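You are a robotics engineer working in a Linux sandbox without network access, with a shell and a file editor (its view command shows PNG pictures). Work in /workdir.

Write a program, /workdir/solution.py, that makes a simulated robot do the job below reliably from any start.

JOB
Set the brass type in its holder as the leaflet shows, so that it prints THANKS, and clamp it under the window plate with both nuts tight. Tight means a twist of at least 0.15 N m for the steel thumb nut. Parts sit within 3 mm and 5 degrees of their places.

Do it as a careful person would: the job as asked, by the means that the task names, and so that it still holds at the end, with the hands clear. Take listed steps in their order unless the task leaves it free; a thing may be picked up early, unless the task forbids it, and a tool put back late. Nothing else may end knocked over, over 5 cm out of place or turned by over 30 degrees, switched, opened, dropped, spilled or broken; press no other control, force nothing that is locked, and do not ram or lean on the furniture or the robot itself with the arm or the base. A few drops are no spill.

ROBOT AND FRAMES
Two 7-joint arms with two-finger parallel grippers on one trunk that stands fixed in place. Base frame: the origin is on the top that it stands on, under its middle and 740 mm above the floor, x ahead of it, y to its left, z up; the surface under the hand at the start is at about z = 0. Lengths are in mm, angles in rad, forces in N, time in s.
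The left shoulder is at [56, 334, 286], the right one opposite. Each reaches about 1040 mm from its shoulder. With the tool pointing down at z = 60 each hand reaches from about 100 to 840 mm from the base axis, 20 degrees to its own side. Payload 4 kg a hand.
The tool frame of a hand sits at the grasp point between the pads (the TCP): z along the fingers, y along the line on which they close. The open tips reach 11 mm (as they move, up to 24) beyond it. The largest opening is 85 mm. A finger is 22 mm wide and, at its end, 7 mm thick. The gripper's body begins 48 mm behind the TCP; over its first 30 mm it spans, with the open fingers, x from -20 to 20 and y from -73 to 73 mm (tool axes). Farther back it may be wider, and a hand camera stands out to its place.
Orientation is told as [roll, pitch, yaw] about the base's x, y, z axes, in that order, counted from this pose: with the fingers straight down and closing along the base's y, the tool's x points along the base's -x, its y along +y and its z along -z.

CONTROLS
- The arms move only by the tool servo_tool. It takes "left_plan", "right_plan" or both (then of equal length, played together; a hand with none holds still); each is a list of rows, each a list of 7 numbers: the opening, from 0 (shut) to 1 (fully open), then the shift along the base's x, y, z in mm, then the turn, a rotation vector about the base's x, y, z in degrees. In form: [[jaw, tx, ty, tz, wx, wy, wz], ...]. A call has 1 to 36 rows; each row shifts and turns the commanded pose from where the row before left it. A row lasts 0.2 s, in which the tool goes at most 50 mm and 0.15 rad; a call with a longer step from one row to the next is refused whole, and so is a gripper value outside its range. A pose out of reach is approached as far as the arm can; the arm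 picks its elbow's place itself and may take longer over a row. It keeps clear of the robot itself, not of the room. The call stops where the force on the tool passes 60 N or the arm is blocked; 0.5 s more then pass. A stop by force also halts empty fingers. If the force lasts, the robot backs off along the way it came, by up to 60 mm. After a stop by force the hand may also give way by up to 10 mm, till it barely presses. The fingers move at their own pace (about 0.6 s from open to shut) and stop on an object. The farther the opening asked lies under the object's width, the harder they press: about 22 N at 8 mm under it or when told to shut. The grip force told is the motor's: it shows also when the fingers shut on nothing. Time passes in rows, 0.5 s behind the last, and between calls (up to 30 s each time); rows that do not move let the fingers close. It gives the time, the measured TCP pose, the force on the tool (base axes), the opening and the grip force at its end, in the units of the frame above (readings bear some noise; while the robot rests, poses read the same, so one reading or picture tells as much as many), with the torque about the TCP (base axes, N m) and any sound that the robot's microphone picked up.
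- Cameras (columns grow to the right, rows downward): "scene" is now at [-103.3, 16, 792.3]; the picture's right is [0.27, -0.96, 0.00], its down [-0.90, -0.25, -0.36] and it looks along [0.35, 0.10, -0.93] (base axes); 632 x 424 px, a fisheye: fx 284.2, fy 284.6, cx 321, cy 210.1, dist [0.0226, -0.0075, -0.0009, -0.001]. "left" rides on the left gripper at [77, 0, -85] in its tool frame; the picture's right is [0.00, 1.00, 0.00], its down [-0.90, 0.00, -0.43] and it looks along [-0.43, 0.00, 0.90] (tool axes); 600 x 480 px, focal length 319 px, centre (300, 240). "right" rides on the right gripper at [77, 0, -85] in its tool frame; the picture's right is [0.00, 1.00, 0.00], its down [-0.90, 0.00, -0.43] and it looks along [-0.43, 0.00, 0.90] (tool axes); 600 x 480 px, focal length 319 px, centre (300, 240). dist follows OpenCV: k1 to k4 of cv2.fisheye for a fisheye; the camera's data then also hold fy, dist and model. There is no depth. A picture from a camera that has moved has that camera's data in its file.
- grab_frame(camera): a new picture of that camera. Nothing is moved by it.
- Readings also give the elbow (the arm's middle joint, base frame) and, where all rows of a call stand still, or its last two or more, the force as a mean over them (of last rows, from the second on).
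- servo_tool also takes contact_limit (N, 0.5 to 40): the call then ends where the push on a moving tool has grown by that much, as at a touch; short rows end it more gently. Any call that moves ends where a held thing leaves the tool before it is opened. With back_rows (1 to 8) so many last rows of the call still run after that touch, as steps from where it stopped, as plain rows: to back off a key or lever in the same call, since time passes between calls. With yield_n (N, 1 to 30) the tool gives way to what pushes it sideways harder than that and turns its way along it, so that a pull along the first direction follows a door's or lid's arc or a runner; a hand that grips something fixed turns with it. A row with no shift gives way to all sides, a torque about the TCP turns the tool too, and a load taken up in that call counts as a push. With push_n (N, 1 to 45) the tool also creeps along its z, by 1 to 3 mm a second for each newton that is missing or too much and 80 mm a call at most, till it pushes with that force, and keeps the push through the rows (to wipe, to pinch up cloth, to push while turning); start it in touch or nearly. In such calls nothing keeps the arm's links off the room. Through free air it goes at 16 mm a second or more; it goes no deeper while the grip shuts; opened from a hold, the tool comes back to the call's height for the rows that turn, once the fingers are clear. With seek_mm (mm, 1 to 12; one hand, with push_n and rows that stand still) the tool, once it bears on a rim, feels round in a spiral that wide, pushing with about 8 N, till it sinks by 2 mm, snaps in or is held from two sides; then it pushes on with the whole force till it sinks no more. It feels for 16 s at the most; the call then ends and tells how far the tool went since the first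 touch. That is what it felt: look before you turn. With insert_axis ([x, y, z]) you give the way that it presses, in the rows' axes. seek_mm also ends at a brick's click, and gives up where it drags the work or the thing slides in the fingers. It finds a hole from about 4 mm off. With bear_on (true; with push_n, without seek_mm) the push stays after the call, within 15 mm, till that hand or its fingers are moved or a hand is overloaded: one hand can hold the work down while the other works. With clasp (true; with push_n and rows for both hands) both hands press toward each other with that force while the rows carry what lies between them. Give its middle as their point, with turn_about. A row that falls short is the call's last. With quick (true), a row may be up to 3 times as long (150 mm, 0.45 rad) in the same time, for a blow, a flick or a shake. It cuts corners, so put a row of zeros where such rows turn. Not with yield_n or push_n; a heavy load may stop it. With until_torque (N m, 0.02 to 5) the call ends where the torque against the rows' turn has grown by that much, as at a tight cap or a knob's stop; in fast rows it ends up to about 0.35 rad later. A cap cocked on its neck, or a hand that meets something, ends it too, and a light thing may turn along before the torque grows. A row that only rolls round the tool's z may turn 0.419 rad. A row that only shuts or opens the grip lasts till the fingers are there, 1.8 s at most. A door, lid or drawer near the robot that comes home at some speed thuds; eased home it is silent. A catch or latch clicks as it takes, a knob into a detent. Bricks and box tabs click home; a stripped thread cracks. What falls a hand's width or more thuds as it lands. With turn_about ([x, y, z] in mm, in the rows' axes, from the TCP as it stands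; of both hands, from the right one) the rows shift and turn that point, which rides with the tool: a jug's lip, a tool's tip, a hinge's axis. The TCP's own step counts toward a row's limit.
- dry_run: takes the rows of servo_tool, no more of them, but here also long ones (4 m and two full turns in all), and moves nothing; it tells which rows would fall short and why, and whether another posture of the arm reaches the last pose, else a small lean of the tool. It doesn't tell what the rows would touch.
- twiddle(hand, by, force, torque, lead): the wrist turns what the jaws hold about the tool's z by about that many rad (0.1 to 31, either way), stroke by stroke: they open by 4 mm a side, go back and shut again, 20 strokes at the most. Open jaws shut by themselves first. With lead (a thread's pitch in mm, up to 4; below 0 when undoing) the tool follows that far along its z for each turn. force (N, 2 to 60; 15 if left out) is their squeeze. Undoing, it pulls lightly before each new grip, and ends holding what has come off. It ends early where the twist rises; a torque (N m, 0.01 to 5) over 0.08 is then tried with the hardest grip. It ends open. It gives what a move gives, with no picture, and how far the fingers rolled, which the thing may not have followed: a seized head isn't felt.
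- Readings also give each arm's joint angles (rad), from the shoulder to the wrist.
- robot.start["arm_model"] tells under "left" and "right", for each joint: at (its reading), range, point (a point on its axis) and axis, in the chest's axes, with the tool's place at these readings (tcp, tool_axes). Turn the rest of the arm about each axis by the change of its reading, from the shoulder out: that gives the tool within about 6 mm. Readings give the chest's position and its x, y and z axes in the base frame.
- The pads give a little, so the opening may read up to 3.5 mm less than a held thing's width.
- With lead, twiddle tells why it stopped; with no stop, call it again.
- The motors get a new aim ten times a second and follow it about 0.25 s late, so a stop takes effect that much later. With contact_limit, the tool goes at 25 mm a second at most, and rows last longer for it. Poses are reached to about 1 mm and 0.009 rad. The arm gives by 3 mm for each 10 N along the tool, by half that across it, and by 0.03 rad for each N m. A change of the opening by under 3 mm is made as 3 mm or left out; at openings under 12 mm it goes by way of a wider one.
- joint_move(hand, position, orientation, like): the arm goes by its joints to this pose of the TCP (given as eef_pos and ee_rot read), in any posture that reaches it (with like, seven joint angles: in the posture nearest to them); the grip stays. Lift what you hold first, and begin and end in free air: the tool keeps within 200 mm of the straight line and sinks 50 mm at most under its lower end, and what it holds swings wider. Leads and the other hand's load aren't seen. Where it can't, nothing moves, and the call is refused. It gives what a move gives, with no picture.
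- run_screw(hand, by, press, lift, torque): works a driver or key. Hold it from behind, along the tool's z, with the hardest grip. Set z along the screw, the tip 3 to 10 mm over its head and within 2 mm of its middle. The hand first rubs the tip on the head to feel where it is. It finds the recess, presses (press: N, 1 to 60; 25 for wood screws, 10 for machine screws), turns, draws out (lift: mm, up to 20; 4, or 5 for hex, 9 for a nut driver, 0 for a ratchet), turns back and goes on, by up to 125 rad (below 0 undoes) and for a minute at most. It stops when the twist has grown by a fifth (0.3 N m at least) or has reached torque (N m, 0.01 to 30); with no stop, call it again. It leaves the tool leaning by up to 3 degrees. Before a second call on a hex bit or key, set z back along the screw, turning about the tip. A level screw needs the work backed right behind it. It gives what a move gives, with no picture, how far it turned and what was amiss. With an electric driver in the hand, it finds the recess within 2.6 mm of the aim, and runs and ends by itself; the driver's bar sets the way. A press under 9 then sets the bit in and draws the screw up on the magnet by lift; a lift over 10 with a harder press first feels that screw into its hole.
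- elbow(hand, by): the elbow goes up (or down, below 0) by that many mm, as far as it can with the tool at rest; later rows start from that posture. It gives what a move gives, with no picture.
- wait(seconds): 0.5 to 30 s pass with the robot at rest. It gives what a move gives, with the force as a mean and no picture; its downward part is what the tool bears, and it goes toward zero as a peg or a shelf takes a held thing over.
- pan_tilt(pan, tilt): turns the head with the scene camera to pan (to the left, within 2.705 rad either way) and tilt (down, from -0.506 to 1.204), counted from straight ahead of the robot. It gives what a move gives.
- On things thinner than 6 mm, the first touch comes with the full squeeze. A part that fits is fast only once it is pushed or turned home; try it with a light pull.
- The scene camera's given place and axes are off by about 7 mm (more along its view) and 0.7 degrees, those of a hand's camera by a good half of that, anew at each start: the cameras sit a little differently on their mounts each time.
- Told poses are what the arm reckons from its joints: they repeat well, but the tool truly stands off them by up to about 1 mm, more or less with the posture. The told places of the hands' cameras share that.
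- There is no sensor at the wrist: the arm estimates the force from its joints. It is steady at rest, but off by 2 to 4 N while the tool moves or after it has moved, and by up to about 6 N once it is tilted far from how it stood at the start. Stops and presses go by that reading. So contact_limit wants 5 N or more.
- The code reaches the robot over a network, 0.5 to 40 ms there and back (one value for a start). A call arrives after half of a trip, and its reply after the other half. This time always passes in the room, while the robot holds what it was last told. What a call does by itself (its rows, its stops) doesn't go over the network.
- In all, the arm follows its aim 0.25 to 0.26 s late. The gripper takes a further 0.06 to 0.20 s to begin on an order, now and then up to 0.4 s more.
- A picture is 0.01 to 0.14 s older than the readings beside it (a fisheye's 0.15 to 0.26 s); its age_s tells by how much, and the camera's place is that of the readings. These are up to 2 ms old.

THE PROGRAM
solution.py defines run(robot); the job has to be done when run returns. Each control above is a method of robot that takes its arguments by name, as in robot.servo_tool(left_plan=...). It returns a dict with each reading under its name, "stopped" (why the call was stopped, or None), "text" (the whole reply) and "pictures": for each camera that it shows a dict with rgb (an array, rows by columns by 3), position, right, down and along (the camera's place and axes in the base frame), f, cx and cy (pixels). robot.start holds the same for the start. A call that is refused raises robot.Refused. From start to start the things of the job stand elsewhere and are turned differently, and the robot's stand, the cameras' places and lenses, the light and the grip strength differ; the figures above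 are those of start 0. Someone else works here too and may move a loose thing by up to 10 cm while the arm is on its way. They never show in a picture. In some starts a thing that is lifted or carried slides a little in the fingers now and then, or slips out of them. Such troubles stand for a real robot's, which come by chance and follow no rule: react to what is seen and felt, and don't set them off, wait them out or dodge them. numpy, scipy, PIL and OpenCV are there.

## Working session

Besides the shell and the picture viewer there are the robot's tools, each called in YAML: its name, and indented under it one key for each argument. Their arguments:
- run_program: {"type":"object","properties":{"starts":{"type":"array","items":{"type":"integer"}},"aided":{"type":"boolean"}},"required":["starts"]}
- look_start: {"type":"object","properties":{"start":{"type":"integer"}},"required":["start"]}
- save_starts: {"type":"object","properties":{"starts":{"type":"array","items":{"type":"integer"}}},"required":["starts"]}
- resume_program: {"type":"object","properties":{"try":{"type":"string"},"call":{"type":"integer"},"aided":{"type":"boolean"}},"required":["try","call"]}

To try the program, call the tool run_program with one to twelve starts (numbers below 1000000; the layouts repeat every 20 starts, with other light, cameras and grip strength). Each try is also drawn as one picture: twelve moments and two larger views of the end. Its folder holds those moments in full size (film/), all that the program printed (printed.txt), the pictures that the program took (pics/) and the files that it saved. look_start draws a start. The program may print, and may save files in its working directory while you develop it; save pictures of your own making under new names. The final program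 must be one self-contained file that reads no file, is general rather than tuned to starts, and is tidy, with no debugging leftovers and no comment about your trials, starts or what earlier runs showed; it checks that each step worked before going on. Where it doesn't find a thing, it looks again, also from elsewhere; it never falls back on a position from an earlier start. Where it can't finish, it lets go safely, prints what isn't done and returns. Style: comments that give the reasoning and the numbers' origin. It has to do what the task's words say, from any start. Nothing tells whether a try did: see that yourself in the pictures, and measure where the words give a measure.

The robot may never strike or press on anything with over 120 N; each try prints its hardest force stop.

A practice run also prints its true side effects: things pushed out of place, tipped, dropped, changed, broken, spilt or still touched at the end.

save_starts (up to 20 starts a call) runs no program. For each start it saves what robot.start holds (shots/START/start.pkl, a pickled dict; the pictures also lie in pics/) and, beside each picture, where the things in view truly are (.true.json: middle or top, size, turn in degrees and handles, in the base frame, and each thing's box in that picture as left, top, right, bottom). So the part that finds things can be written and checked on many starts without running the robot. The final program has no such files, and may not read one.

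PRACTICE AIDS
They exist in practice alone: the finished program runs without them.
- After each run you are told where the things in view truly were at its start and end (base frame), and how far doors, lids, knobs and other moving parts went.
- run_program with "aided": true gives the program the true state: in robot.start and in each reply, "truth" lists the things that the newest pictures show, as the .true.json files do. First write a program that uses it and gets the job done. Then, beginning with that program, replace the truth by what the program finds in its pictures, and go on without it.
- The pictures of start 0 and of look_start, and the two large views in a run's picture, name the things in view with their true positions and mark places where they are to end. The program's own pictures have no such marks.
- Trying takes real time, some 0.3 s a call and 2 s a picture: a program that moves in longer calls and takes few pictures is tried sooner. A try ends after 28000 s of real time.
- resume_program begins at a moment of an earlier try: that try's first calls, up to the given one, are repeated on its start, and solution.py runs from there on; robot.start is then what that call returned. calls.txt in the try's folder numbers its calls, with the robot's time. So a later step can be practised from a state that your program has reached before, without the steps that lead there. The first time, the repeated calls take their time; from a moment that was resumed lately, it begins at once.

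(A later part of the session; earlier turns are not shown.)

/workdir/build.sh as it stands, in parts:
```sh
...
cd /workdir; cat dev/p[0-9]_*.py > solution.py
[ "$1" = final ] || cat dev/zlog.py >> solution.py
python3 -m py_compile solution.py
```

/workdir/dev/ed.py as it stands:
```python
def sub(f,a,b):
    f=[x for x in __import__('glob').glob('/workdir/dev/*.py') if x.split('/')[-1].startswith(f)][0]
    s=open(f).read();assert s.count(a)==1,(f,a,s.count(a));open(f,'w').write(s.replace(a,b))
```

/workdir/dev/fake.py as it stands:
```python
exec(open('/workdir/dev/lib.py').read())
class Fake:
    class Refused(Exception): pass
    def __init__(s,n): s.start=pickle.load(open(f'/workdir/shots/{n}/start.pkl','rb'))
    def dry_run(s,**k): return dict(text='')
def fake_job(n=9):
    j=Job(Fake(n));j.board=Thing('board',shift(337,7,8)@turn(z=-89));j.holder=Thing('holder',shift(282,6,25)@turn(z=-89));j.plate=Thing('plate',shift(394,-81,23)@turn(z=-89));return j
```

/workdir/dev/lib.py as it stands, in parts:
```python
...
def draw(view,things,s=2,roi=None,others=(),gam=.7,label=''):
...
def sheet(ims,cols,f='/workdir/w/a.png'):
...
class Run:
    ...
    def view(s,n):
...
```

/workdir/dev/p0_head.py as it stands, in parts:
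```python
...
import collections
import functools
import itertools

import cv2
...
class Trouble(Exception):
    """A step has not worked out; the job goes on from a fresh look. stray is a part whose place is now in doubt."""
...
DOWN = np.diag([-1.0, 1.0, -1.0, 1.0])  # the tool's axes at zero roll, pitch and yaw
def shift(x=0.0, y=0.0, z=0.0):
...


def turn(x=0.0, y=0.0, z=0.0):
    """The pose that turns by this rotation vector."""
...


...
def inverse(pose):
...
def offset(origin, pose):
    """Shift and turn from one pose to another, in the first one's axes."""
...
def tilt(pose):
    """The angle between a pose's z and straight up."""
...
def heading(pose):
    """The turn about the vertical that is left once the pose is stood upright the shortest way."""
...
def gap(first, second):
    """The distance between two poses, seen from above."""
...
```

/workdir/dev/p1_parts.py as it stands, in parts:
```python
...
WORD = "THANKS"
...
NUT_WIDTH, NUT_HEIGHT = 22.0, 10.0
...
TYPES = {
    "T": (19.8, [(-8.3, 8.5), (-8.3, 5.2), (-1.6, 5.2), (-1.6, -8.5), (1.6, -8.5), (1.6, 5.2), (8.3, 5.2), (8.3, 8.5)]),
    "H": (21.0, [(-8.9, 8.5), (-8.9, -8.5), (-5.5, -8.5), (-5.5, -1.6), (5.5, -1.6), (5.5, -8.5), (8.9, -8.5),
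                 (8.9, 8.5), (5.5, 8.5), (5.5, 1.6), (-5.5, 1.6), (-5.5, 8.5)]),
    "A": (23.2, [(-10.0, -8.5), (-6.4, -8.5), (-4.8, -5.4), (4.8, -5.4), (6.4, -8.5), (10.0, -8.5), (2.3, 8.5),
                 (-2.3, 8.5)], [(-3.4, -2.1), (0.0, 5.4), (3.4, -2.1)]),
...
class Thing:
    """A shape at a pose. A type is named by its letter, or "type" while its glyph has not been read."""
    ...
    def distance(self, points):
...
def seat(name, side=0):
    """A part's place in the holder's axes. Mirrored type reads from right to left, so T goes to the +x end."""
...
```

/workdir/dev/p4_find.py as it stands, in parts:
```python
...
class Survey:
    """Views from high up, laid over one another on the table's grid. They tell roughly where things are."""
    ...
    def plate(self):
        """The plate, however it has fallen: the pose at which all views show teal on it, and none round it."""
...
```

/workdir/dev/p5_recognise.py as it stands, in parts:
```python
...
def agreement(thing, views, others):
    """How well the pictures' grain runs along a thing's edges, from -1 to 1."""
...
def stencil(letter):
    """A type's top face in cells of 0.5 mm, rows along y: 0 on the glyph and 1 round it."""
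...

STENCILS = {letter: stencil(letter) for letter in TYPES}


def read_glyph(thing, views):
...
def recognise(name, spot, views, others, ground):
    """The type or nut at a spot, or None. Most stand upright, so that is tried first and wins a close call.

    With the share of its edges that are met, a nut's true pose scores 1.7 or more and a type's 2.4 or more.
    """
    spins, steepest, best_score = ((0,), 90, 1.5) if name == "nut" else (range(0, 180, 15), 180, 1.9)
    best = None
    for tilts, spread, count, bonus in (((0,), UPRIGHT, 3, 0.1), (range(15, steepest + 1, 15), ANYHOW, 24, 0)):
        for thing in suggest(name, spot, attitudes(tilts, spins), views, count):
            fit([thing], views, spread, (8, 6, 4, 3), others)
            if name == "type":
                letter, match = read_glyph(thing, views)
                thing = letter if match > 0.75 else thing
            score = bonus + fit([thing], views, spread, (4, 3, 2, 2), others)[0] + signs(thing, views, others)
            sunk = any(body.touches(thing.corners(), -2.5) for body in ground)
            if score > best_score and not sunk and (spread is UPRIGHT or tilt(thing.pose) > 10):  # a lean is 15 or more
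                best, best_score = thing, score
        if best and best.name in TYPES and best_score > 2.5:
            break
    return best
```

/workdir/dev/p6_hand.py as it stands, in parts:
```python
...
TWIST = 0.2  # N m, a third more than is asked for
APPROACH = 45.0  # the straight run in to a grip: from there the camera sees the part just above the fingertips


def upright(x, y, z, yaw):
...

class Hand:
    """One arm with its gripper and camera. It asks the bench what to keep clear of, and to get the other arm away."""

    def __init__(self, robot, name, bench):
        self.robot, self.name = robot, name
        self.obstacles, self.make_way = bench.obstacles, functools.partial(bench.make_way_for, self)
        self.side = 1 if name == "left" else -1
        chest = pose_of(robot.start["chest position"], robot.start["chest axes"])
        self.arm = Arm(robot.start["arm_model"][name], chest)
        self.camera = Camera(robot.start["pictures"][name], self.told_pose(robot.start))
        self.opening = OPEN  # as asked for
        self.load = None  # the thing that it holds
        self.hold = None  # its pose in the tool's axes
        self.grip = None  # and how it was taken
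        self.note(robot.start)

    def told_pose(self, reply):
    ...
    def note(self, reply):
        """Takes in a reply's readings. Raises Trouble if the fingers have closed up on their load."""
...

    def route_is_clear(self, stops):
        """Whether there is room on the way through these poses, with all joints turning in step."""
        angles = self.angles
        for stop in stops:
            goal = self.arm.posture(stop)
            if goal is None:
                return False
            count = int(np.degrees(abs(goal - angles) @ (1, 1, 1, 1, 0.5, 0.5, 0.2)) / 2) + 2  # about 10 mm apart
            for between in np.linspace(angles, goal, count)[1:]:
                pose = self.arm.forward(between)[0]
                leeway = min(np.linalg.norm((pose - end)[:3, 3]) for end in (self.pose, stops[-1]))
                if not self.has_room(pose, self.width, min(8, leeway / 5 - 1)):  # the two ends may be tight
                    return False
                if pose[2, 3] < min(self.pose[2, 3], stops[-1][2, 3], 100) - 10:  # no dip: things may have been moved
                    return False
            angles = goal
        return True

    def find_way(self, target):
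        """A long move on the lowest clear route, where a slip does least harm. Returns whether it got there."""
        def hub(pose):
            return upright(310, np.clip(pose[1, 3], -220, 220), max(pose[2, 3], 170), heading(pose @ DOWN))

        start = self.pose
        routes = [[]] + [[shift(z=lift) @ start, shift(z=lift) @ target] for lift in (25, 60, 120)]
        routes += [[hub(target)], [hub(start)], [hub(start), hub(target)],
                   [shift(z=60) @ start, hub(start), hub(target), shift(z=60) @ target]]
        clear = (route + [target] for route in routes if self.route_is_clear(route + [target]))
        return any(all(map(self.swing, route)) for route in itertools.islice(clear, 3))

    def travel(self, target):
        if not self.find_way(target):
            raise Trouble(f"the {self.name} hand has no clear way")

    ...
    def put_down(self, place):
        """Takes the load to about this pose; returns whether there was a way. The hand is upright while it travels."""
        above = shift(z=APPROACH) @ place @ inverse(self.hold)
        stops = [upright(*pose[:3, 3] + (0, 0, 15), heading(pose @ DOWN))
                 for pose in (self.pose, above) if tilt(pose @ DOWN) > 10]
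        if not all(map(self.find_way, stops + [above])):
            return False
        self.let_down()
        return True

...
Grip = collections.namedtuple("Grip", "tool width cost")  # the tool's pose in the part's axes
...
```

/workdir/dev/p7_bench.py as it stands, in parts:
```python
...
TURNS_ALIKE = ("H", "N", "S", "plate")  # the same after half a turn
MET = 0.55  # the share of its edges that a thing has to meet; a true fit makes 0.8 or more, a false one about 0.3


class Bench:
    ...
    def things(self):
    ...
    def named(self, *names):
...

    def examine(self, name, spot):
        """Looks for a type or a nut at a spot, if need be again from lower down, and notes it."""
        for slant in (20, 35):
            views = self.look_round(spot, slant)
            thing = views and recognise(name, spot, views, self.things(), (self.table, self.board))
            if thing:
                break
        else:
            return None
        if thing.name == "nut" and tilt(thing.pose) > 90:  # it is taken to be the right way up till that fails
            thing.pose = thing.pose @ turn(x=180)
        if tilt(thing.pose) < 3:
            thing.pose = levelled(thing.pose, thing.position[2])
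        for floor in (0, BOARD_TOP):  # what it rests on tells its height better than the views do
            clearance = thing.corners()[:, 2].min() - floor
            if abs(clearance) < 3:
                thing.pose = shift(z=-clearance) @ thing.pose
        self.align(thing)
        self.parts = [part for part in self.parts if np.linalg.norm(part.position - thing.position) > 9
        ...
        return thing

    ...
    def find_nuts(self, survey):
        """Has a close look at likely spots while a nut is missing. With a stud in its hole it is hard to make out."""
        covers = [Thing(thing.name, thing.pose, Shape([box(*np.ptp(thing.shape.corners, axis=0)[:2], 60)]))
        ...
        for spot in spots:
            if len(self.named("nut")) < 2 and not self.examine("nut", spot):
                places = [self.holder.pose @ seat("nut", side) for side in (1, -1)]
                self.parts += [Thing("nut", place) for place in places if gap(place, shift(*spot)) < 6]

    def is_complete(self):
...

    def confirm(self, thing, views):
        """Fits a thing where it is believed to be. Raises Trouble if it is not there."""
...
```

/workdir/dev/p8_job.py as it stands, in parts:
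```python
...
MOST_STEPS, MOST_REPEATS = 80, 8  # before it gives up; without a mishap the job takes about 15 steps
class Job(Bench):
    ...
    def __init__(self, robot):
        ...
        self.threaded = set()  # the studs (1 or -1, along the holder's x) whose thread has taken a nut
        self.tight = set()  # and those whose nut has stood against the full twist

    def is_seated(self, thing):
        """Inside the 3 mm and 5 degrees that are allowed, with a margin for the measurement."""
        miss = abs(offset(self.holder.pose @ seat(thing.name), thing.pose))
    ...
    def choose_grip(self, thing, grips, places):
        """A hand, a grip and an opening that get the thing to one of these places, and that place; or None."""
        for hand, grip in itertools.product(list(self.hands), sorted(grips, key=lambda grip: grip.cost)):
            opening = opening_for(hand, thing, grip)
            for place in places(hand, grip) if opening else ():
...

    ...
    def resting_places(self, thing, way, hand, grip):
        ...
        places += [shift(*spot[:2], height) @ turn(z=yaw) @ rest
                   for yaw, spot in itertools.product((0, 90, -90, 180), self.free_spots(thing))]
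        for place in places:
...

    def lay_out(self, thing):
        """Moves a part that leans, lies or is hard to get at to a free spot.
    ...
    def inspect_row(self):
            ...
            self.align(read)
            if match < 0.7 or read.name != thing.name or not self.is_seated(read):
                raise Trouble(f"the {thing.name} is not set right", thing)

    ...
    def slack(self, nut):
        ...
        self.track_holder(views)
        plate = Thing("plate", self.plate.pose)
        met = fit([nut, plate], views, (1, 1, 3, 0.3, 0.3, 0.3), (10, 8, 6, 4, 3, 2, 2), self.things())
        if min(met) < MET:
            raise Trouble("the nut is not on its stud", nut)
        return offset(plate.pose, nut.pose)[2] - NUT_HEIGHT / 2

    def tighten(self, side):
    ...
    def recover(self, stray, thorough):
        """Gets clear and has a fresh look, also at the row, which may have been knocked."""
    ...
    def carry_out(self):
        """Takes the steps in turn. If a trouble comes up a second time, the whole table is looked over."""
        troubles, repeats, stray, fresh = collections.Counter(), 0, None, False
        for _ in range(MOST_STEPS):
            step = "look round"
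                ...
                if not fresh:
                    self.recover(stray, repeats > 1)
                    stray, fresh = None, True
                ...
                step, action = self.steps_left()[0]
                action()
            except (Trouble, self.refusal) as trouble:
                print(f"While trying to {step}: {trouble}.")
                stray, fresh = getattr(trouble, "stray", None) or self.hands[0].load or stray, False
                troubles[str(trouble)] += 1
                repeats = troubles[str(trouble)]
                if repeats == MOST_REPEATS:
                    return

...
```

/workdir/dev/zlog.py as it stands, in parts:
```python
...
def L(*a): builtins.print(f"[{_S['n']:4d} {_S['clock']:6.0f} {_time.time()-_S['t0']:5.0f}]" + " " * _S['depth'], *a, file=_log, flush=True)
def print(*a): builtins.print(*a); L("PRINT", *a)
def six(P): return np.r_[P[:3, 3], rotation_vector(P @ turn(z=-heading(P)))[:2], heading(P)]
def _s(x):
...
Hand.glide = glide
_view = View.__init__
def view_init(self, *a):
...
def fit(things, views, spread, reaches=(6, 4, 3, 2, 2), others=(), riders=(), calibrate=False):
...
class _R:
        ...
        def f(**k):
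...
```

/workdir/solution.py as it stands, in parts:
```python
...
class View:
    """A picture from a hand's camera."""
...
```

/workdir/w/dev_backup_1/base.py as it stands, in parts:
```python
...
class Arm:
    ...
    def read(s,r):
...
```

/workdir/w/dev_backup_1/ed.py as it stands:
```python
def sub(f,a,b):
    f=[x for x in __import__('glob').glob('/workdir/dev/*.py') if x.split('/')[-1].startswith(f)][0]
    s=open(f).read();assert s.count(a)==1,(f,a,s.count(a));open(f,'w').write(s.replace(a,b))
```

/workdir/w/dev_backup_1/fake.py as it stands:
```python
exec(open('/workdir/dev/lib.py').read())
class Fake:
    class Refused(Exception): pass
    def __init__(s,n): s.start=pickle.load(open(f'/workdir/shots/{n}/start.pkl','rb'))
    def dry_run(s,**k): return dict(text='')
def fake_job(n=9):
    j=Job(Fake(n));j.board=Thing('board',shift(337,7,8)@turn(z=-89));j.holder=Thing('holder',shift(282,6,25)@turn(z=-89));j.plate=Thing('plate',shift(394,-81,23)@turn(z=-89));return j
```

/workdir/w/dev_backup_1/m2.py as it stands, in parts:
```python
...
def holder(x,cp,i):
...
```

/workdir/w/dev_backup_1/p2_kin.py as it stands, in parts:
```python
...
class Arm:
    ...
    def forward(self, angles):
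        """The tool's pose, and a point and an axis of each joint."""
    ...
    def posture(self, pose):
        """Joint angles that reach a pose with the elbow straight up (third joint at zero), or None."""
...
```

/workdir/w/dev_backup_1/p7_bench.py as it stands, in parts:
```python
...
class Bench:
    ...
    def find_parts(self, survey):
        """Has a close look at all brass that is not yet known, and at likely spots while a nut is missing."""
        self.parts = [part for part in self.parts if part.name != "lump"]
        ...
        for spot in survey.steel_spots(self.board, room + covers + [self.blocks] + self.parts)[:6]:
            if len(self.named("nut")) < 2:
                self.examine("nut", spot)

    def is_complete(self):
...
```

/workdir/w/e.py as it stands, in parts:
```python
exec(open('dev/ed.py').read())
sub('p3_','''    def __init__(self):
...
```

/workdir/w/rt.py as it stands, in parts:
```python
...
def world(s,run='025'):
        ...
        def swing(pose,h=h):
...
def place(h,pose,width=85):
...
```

```bash
cd /workdir; cat > w/e1.py <<'E'
exec(open('dev/ed.py').read())
sub('p0_','import functools\n','import functools\nimport heapq\n')
sub('p5_','''STENCILS = {letter: stencil(letter) for letter in TYPES}
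''','''STENCILS = {letter: stencil(letter) for letter in TYPES}
LEGIBLE = 0.8  # a glyph correlates with its stencil by over 0.9, and a blank face by up to 0.75
''')
sub('p5_','match > 0.75','match > LEGIBLE')
sub('p8_','match < 0.7 or','match < LEGIBLE or')
sub('p8_','(0, 90, -90, 180), self.free','(90, -90, 180, 0), self.free')
s=open('dev/p6_hand.py').read()
a=s.index('    def route_is_clear');b=s.index('    def travel(')
s=s[:a]+'''    def find_way(self, target):
        """A long move, if need be through stops picked at random. Returns whether it got there."""
        return any(Trip(self, target, scatter).make() for scatter in (0, 25))

'''+s[b:]
s=s.replace('''class Hand:
''','''class Trip:
    """A hand's long move by its joints, on the shortest and lowest clear route, where a slip does least harm."""

    def __init__(self, hand, target, scatter):
        self.hand, self.ends = hand, np.array([hand.pose[:3, 3], target[:3, 3]])
        self.stops = [hand.pose, target, *hand.trail]  # the way by which it came leads out of a tight corner
        for end in (hand.pose, target):
            (x, y, z), yaw = end[:3, 3], heading(end @ DOWN)
            self.stops += [shift(z=lift) @ end for lift in (25, 60, 120)]
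            self.stops += [upright(x, y, z + 15, yaw), upright(310, np.clip(y, -220, 220), max(z, 170), yaw)]
            self.stops += [shift(*CHANCE.uniform((-50, -100, 0), (150, 100, 150))) @ end
                           @ turn(*CHANCE.uniform(-1, 1, 3) * (20, 20, 60)) for _ in range(scatter)]
        self.postures = [hand.angles] + [hand.arm.posture(stop) for stop in self.stops[1:]]
        # The bounds of the room are cautious guesses, which the hand may be inside of. It has to be able to leave.
        self.overlap = next(depth for depth in itertools.count(1, 5) if hand.has_room(hand.pose, hand.width, -depth))
        self.is_clear = functools.cache(self.has_room)

    def has_room(self, here, there):
        """Whether a leg keeps 8 mm clear of everything; less near the trip's ends, which may be tight."""
        hand, start, goal = self.hand, self.postures[here], self.postures[there]
        count = int(np.degrees(abs(goal - start) @ (1, 1, 1, 1, 0.5, 0.5, 0.2)) / 2) + 2  # about 10 mm apart
        for between in np.linspace(start, goal, count)[1:]:
            pose = hand.arm.forward(between)[0]
            margin = min(8, *(np.linalg.norm(self.ends - pose[:3, 3], axis=1) / 5 - (self.overlap, 1)))
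            dips = pose[2, 3] < min(*self.ends[:, 2], 100) - 10  # low down, things may have been moved into its way
            if dips or not hand.has_room(pose, hand.width, margin):
                return False
        return True

    def cost(self, here, there):
        """The joints' turn in rad, and as much again for each 50 mm that the leg ends above the trip's higher end."""
        height = max(self.stops[there][2, 3] - self.ends[:, 2].max(), 0)
        return np.linalg.norm(self.postures[there] - self.postures[here]) + height / 50 + 0.1

    def next_stop(self, here, barred):
        """Where the best route goes first, or None. In this A* search, only the legs that come up are checked."""
        left = {index for index, posture in enumerate(self.postures) if posture is not None}
        queue = [(0, 0, (here,))]
        while queue and 1 in left:
            _, spent, route = heapq.heappop(queue)
            last = route[-1]
            if last in left and (last == here or route[-2:] not in barred and self.is_clear(*route[-2:])):
                if last == 1:
                    return route[1]
                left.remove(last)
                for stop in left:
                    total = spent + self.cost(last, stop)
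                    heapq.heappush(queue, (total + self.cost(stop, 1), total, route + (stop,)))
        return None

    def make(self):
        """Goes from the first stop to the second, round any legs that the robot refuses. Returns whether it has."""
        here, barred = 0, set()
        while here != 1:
            there = self.next_stop(here, barred)
            if there is None or len(barred) == 3:
                return False
            if self.hand.swing(self.stops[there]):
                here = there
            else:
                barred.add((here, there))
        return True


class Hand:
''')
open('dev/p6_hand.py','w').write(s)
sub('p6_','''APPROACH = 45.0  # the straight run in to a grip: from there the camera sees the part just above the fingertips
''','''APPROACH = 45.0  # the straight run in to a grip: from there the camera sees the part just above the fingertips
CHANCE = np.random.default_rng(0)
''')
sub('p6_','''        self.grip = None  # and how it was taken
''','''        self.grip = None  # and how it was taken
        self.trail = collections.deque(maxlen=4)  # the poses at which its last long moves began
''')
sub('p6_','''            return False
        if self.note(reply):
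''','''            return False
        self.trail.append(self.pose)
        if self.note(reply):
''')
sub('p6_','''        """Takes the load to about this pose; returns whether there was a way. The hand is upright while it travels."""
        above = shift(z=APPROACH) @ place @ inverse(self.hold)
        stops = [upright(*pose[:3, 3] + (0, 0, 15), heading(pose @ DOWN))
                 for pose in (self.pose, above) if tilt(pose @ DOWN) > 10]
        if not all(map(self.find_way, stops + [above])):
''','''        """Takes the load to about this pose; returns whether there was a way."""
        if not self.find_way(shift(z=APPROACH) @ place @ inverse(self.hold)):
''')
E
python3 w/e1.py; cat > w/rt2.py <<'E'
__name__='x';exec(open('/workdir/w/rt.py').read())
def T(f,*a):
    t0=time.time();r=f(*a);print('  ->',r,f'{time.time()-t0:.1f}s')
j,R=world(12);h=j.hands[0]
place(h,R.D['views'][126]['tool']);print('12 no trail');T(h.find_way,upright(330,400,500,60))
place(h,R.D['views'][126]['tool']);h.trail.extend(R.D['views'][n]['tool'] for n in (113,116,119));print('12 trail');T(h.find_way,upright(330,400,500,60))
j,R=world(10);h=j.hands[0];print('10');T(h.find_way,shift(260,150,280)@turn(y=12)@DOWN)
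def G(x,y,z,a,b,c,w): return Grip(shift(x,y,z)@turn(a,b,0)@turn(z=c)@DOWN,w,0)
def P6(x,y,z,a,b,c): return shift(x,y,z)@turn(a,b,0)@turn(z=c)
for s,hn,name,tp,g,pl in ((13,1,'nut',(190.02,-168.77,9.22,1.59,-25.58,-125.52),(-11.63,3.12,20.85,-7.76,-28.98,165,22),(380,0,13,0,0,0)),
  (14,0,'type',(166.62,252.24,10.8,-4.03,-92.47,177.86),(-16.28,0,-16.9,0,-120,0,30),(320,200,18.25,-90,0,90)),
  (16,1,'H',(57.89,103.2,11,0,0,-150.16),(0,-1.73,20.57,-15,0,90,21),(320,60,19,0,0,0)),
  (18,0,'nut',(67.4,-237.24,5,0,0,0),(-.87,-.87,22.46,-10.61,10.61,-135,22),(340,-140,13,0,0,0)),
  (19,1,'nut',(76.69,-245.88,5,0,0,0),(8.09,8.09,21.34,-31.82,31.82,-135,22),(320,-200,13,0,0,0))):
    j,R=world(s);h=j.hands[hn];th=Thing(name,P6(*tp));j.parts=[p for p in j.parts if gap(p.pose,th.pose)>15 and gap(p.pose,P6(*pl))>45]+[th]
    g=G(*g);place(h,shift(z=45)@th.pose@g.tool,g.width);h.load=th;h.hold=inverse(g.tool);print(s,six(h.pose@DOWN),np.degrees(h.angles).round())
    T(h.find_way,shift(z=45)@P6(*pl)@g.tool)
E
python3 w/rt2.py
```

```text
12 no trail
     swing [ 89.41 203.51 205.96   5.41 -27.34 122.9 ] [126.  -4.   0. 140.  20.  67. -80.]
     swing [330. 400. 500.   0.   0.  60.] [-15.  -2.   0.  73.  -0. 109. 135.]
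  -> True 1.6s
12 trail
     swing [ -24.48  166.5   105.7    -0.96  -21.97 -116.68] [141.  19.   0. 139.  22.  41. 136.]
     swing [  33.72  151.6   115.9     8.68   14.38 -123.28] [  77.   13.    0.  141.  -19.   39. -117.]
     swing [330. 400. 500.   0.   0.  60.] [-15.  -2.   0.  73.  -0. 109. 135.]
  -> True 1.5s
10
     swing [260. 150. 280.   0.  12.   0.] [ 34.   4.   0. 109.  -7.  77. 148.]
  -> True 0.1s
13 [ 189.36 -161.74   77.24  -17.     -1.61   35.58] [ 65.  25.   0. 135.  15.  36. 138.]
     swing [368.37   3.12  78.85  -7.76 -28.98 165.  ] [  67.   37.    0.  114.   54.   38. -128.]
  -> True 0.1s
14 [182.77 251.64  72.82   0.88  27.43 177.4 ] [ 17.  29.   0. 137. -11.  41.  -5.]
     swing [320.   183.1   79.53  30.    -0.    90.  ] [ 49.  36.   0. 115.  24.  54.  22.]
  -> True 0.1s
16 [ 57.03 104.7   76.57  13.01   7.46 -60.16] [ 84.  30.   0. 120. -27.  19.  61.]
     swing [ 57.03 104.7  101.57  13.01   7.46 -60.16] [ 84.  27.   0. 119. -22.  23.  56.]
     swing [320.    58.27  84.57 -15.     0.    90.  ] [  61.   45.    0.   86.    8.   63. -155.]
  -> True 0.3s
18 [  66.53 -238.11   72.46  -10.61   10.61 -135.  ] [  83.   44.    0.   91.  -19.   38. -113.]
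     swing [ 339.13 -140.87   80.46  -10.61   10.61 -135.  ] [ 51.  45.   0.  86. -20.  49. -83.]
  -> True 0.1s
19 [  84.78 -237.79   71.34  -31.82   31.82 -135.  ] [ 54.  41.   0. 134.  -8.  50.  -1.]
     swing [  84.78 -237.79   96.34  -31.82   31.82 -135.  ] [ 54.  36.   0. 133.  -8.  55.  -2.]
     swing [ 328.09 -191.91   79.34  -31.82   31.82 -135.  ] [35. 51.  0. 92.  7. 81.  6.]
  -> True 0.2s
```

```bash
cd /workdir; cat > w/e1.py <<'E'
exec(open('dev/ed.py').read())
s=open('dev/p7_bench.py').read()
a=s.index('    def confirm(')
s=s[:a]+'''    def bears_out(self, thing, views, spread):
        """Fits a thing near its pose, if it is there. A surface's own grain may pass for edges, but runs all ways."""
        seen, others = Thing(thing.name, thing.pose), [other for other in self.things() if other is not thing]
        if fit([seen], views, spread, (8, 6, 4, 3, 2, 2), others)[0] < MET or agreement(seen, views, others) < 0.15:
            return False
        thing.pose = seen.pose
        return True

    def confirm(self, thing, views, spread=None):
        """Raises Trouble unless a thing is about where it is believed to be."""
        spread = spread or ((3, 3, 0.3, 0.3, 0.3, 5) if tilt(thing.pose) < 3 else (1, 1, 1, 2, 2, 2))
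        if not self.bears_out(thing, views, spread):
            raise Trouble(f"the {thing.name} is not where it was", thing)
'''
open('dev/p7_bench.py','w').write(s)
sub('p7_','''a false one about 0.3
''','''a false one about 0.3
ON_STUD = (1, 1, 3, 0.3, 0.3, 0.3)  # how far a part that a stud holds may be off (see fit)
''')
sub('p7_','''    def examine(self, name, spot):
''','''    def nut_at_stud(self, spot, views):
        """With a stud in its hole a nut is hard to make out, but then there are just two places for it to be."""
        nuts = [Thing("nut", self.holder.pose @ shift(z=2) @ seat("nut", side)) for side in (1, -1)]
        return next((nut for nut in nuts if nut.distance(spot) < 3 and self.bears_out(nut, views, ON_STUD)), None)

    def examine(self, name, spot):
''')
sub('p7_','''            thing = views and recognise(name, spot, views, self.things(), (self.table, self.board))
''','''            thing = views and (recognise(name, spot, views, self.things(), (self.table, self.board))
                               or name == "nut" and self.nut_at_stud(spot, views))
''')
sub('p7_','''while a nut is missing. With a stud in its hole it is hard to make out."""''','''while a nut is missing."""''')
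sub('p7_','''            if len(self.named("nut")) < 2 and not self.examine("nut", spot):
                places = [self.holder.pose @ seat("nut", side) for side in (1, -1)]
                self.parts += [Thing("nut", place) for place in places if gap(place, shift(*spot)) < 6]
''','''            if len(self.named("nut")) < 2:
                self.examine("nut", spot)
''')
sub('p8_','''        plate = Thing("plate", self.plate.pose)
        met = fit([nut, plate], views, (1, 1, 3, 0.3, 0.3, 0.3), (10, 8, 6, 4, 3, 2, 2), self.things())
        if min(met) < MET:
            raise Trouble("the nut is not on its stud", nut)
        return offset(plate.pose, nut.pose)[2] - NUT_HEIGHT / 2
''','''        for thing in (nut, self.plate):
            self.confirm(thing, views, ON_STUD)
        return offset(self.plate.pose, nut.pose)[2] - NUT_HEIGHT / 2
''')
sub('p8_','''        for hand, grip in itertools.product(list(self.hands), sorted(grips, key=lambda grip: grip.cost)):
''','''        grips = sorted(grips, key=lambda grip: grip.cost + CHANCE.uniform(0, 5 * self.repeats))  # vary what fails
        for hand, grip in itertools.product(list(self.hands), grips):
''')
sub('p8_','''against the full twist

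''','''against the full twist
        self.repeats = 0  # how often the trouble at hand has come up before

''')
sub('p8_','''        troubles, repeats, stray, fresh = collections.Counter(), 0, None, False
''','''        troubles, stray, fresh = collections.Counter(), None, False
''')
sub('p8_','self.recover(stray, repeats > 1)','self.recover(stray, self.repeats > 0)')
sub('p8_','''                action()
            except (Trouble, self.refusal) as trouble:
                print(f"While trying''','''                action()
                self.repeats = 0
            except (Trouble, self.refusal) as trouble:
                print(f"While trying''')
sub('p8_','''                troubles[str(trouble)] += 1
                repeats = troubles[str(trouble)]
                if repeats == MOST_REPEATS:
''','''                self.repeats = troubles[str(trouble)]
                troubles[str(trouble)] += 1
                if self.repeats == MOST_REPEATS:
''')
E
python3 w/e1.py; cat > w/s1.py <<'E'
__name__='x';exec(open('/workdir/w/rt.py').read())
j,R=world(18)
j.parts=[p for p in j.parts if p.name in 'LY']+[Thing(l,j.holder.pose@seat(l)) for l in WORD]+[Thing('nut',shift(237,-156,39))];j.plate.pose=j.holder.pose@seat('plate')
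for lo,hi in ((480,497),(619,636),(693,709)):
    vs=[R.view(n) for n in R.D['views'] if lo<=n<=hi];S=Survey(vs,j.room[1:])
    j.examine=lambda n,s:print('   ',s)
    print([v.n for v in vs]);j.find_nuts(S)
    if lo==480: sheet([draw(v,[],2,((90,-275,5),150,120),label=str(v.n)) for v in vs],4)
# nut-at-stud test
for ns,sp in (([509,512,515],(230,48,35)),([518,521,524],(230,48,35)),([527,532,535],(237,-156,35)),([549,554,557],(237,-156,35))):
    j.parts=[p for p in j.parts if p.name!='nut'];t=j.nut_at_stud(np.array(sp,float),[R.view(n) for n in ns]);print(ns,t and t.position)
E
python3 w/s1.py
```

```text
[482, 484, 486, 488, 491, 493, 495, 497]
    [230.  48.  35.]
    [216.  -4.  35.]
    [  94. -270.   13.]
    [78.  2. 13.]
    [ 24. -52.  13.]
    [378. 112.  13.]
    [ 114. -360.   13.]
    [26. 52. 13.]
[621, 623, 625, 627, 630, 632, 634, 636]
    [230.  48.  35.]
    [ 220. -166.   35.]
    [  94. -270.   13.]
    [78.  2. 13.]
    [378. 112.  13.]
    [ 26. -52.  13.]
    [26. 52. 13.]
    [112. 300.  13.]
[694, 696, 698, 700, 703, 705, 707, 709]
    [230.  48.  35.]
    [218. -80.  35.]
    [  96. -268.   13.]
    [78.  2. 13.]
    [378. 112.  13.]
    [ 24. -52.  13.]
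    [26. 52. 13.]
    [ 114. -360.   13.]
[509, 512, 515] None
[518, 521, 524] None
[527, 532, 535] [ 236.51 -156.19   39.04]
[549, 554, 557] [ 235.74 -156.16   35.05]
```

```bash
cd /workdir; cat > w/s2.py <<'E'
__name__='x';exec(open('/workdir/w/rt.py').read())
class Stop(Exception): pass
def trial(j,th):
    def pick(thing,hand,grip,opening):
        tool=thing.pose@grip.tool;print('  ',hand.name,'w',grip.width,opening,six(tool@DOWN),f'cost {grip.cost:.0f}');hand.width=opening;hand.travel(tool@shift(z=-APPROACH))
        place(hand,shift(z=45)@tool,grip.width);hand.load=thing;hand.hold=inverse(grip.tool)
    j.pick_up=pick
    for h in j.hands: h.lift=h.let_down=lambda:None
    j.take_stock=lambda *a:None;t0=time.time()
    try: j.lay_out(th)
    except Trouble as e: print('  ',e)
    print(f'   {time.time()-t0:.0f}s')
    for h in j.hands: h.load=None
j,R=world(18);th=Thing('nut',shift(92,-281,5));j.parts.append(th);print('nut by the foot',j.room[-1].distance(th.position));trial(j,th)
j,R=world(12);th=j.named('H')[0];print('H',th.position);trial(j,th)
for p in ((60,0,5),(20,60,5),(0,-270,5),(-20,-150,5),(120,334,5),(56,400,5),(100,480,5),(560,-300,5)):
    j,R=world(18);th=Thing('nut',shift(*p));j.parts.append(th);print('nut',p);trial(j,th)
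E
python3 w/s2.py
```

```text
nut by the foot 10.460733100264719
   there is no way to grip the nut
   11s
H [ 20. 205.  12.]
   left w 21.0 33.0 [ 12.78 198.5   28.82  20.07 -22.29  42.  ] cost -11
     swing [310.   162.7  314.6    0.     0.    -0.11] [ 34.  -0.   0. 106.  -0.  75. 147.]
     swing [ -6.36 233.29 213.43   4.65 -13.68  15.61] [138.  -9.   0. 136.   6.  67.  23.]
     swing [ -3.94 183.45  67.79  20.07 -22.29  42.  ] [125.  33.   0. 133.   9.  45.   5.]
     swing [ 50.53 164.96 190.12   3.17 -20.89  56.62] [123.   0.   0. 136.  18.  59. -11.]
     swing [263.94  19.93 210.14 -15.32 -42.04 -37.93] [ 90.  10.   0. 139.  77.  43.  63.]
     swing [310.29  20.    80.82  -0.   -30.    -0.  ] [ 73.  31.   0. 129.  72.  30.  40.]
   14s
nut (60, 0, 5)
   there is no way to grip the nut
   10s
nut (20, 60, 5)
   right w 22.0 34.0 [ 25.72  69.9   26.34 -38.97  22.5   60.  ] cost 16
     swing [ 41.63  97.46  58.16 -38.97  22.5   60.  ] [ 81.  64.   0.  65. -15.  94. 163.]
     swing [269.9  134.28  79.34  22.5   38.97 -30.  ] [ 41.  53.   0.  88. -47.  66. 139.]
   3s
nut (0, -270, 5)
   right w 22.0 34.0 [ -11.44 -270.     26.34    0.    -45.      0.  ] cost 16
   the right hand has no clear way
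   40s
nut (-20, -150, 5)
   left w 22.0 34.0 [ -14.48 -150.     28.57    0.     30.      0.  ] cost 11
     swing [   8.02 -150.     67.54    0.     30.      0.  ] [ 78.  45.   0.  97. -38.  52. 130.]
     swing [260.   134.48  96.57   0.     0.   -90.  ] [  44.   19.    0.  134.   -0.   28. -134.]
     swing [260.   134.48  81.57  30.     0.   -90.  ] [  60.   37.    0.  114.   17.   57. -163.]
   3s
nut (120, 334, 5)
   there is no way to grip the nut
   10s
nut (56, 400, 5)
   there is no way to grip the nut
   10s
nut (100, 480, 5)
   left w 22.0 34.0 [ 105.34  481.43   28.57   -7.76   28.98 -165.  ] cost 11
     swing [ 310.  220.  170.    0.    0. -165.] [ 23.   7.   0. 128.  -0.  45. -38.]
     swing [ 127.07  487.25   67.54   -7.76   28.98 -165.  ] [-43.  32.   0. 135.  20.  42.   9.]
     swing [221.43 194.66  81.57  28.98   7.76 105.  ] [ 55.  33.   0. 125.  13.  52.  10.]
   3s
nut (560, -300, 5)
   there is no way to grip the nut
   11s
```

```bash
cd /workdir; cat > w/e1.py <<'E'
s=open('dev/zlog.py').read()
s=s.replace("_view = View.__init__","""_make = Trip.make
def make(self):
    n = _S['n']; t0 = _time.time(); r = _make(self)
    if not r or _S['n'] - n > 1 or self.overlap > 1: L("trip", self.hand.name, _s(self.stops[0]), _s(self.stops[1]), len(self.stops), "swings", _S['n'] - n, "overlap", self.overlap, r)
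    return r
Trip.make = make
_view = View.__init__""")
open('dev/zlog.py','w').write(s)
E
python3 w/e1.py; ./build.sh; awk 'length>120' dev/p*.py; python3 -c "import ast;ast.parse(open('solution.py').read())"; cat build.sh
```

```text
#!/bin/sh
cd /workdir; cat dev/p[0-9]_*.py > solution.py
[ "$1" = final ] || cat dev/zlog.py >> solution.py
python3 -m py_compile solution.py
```

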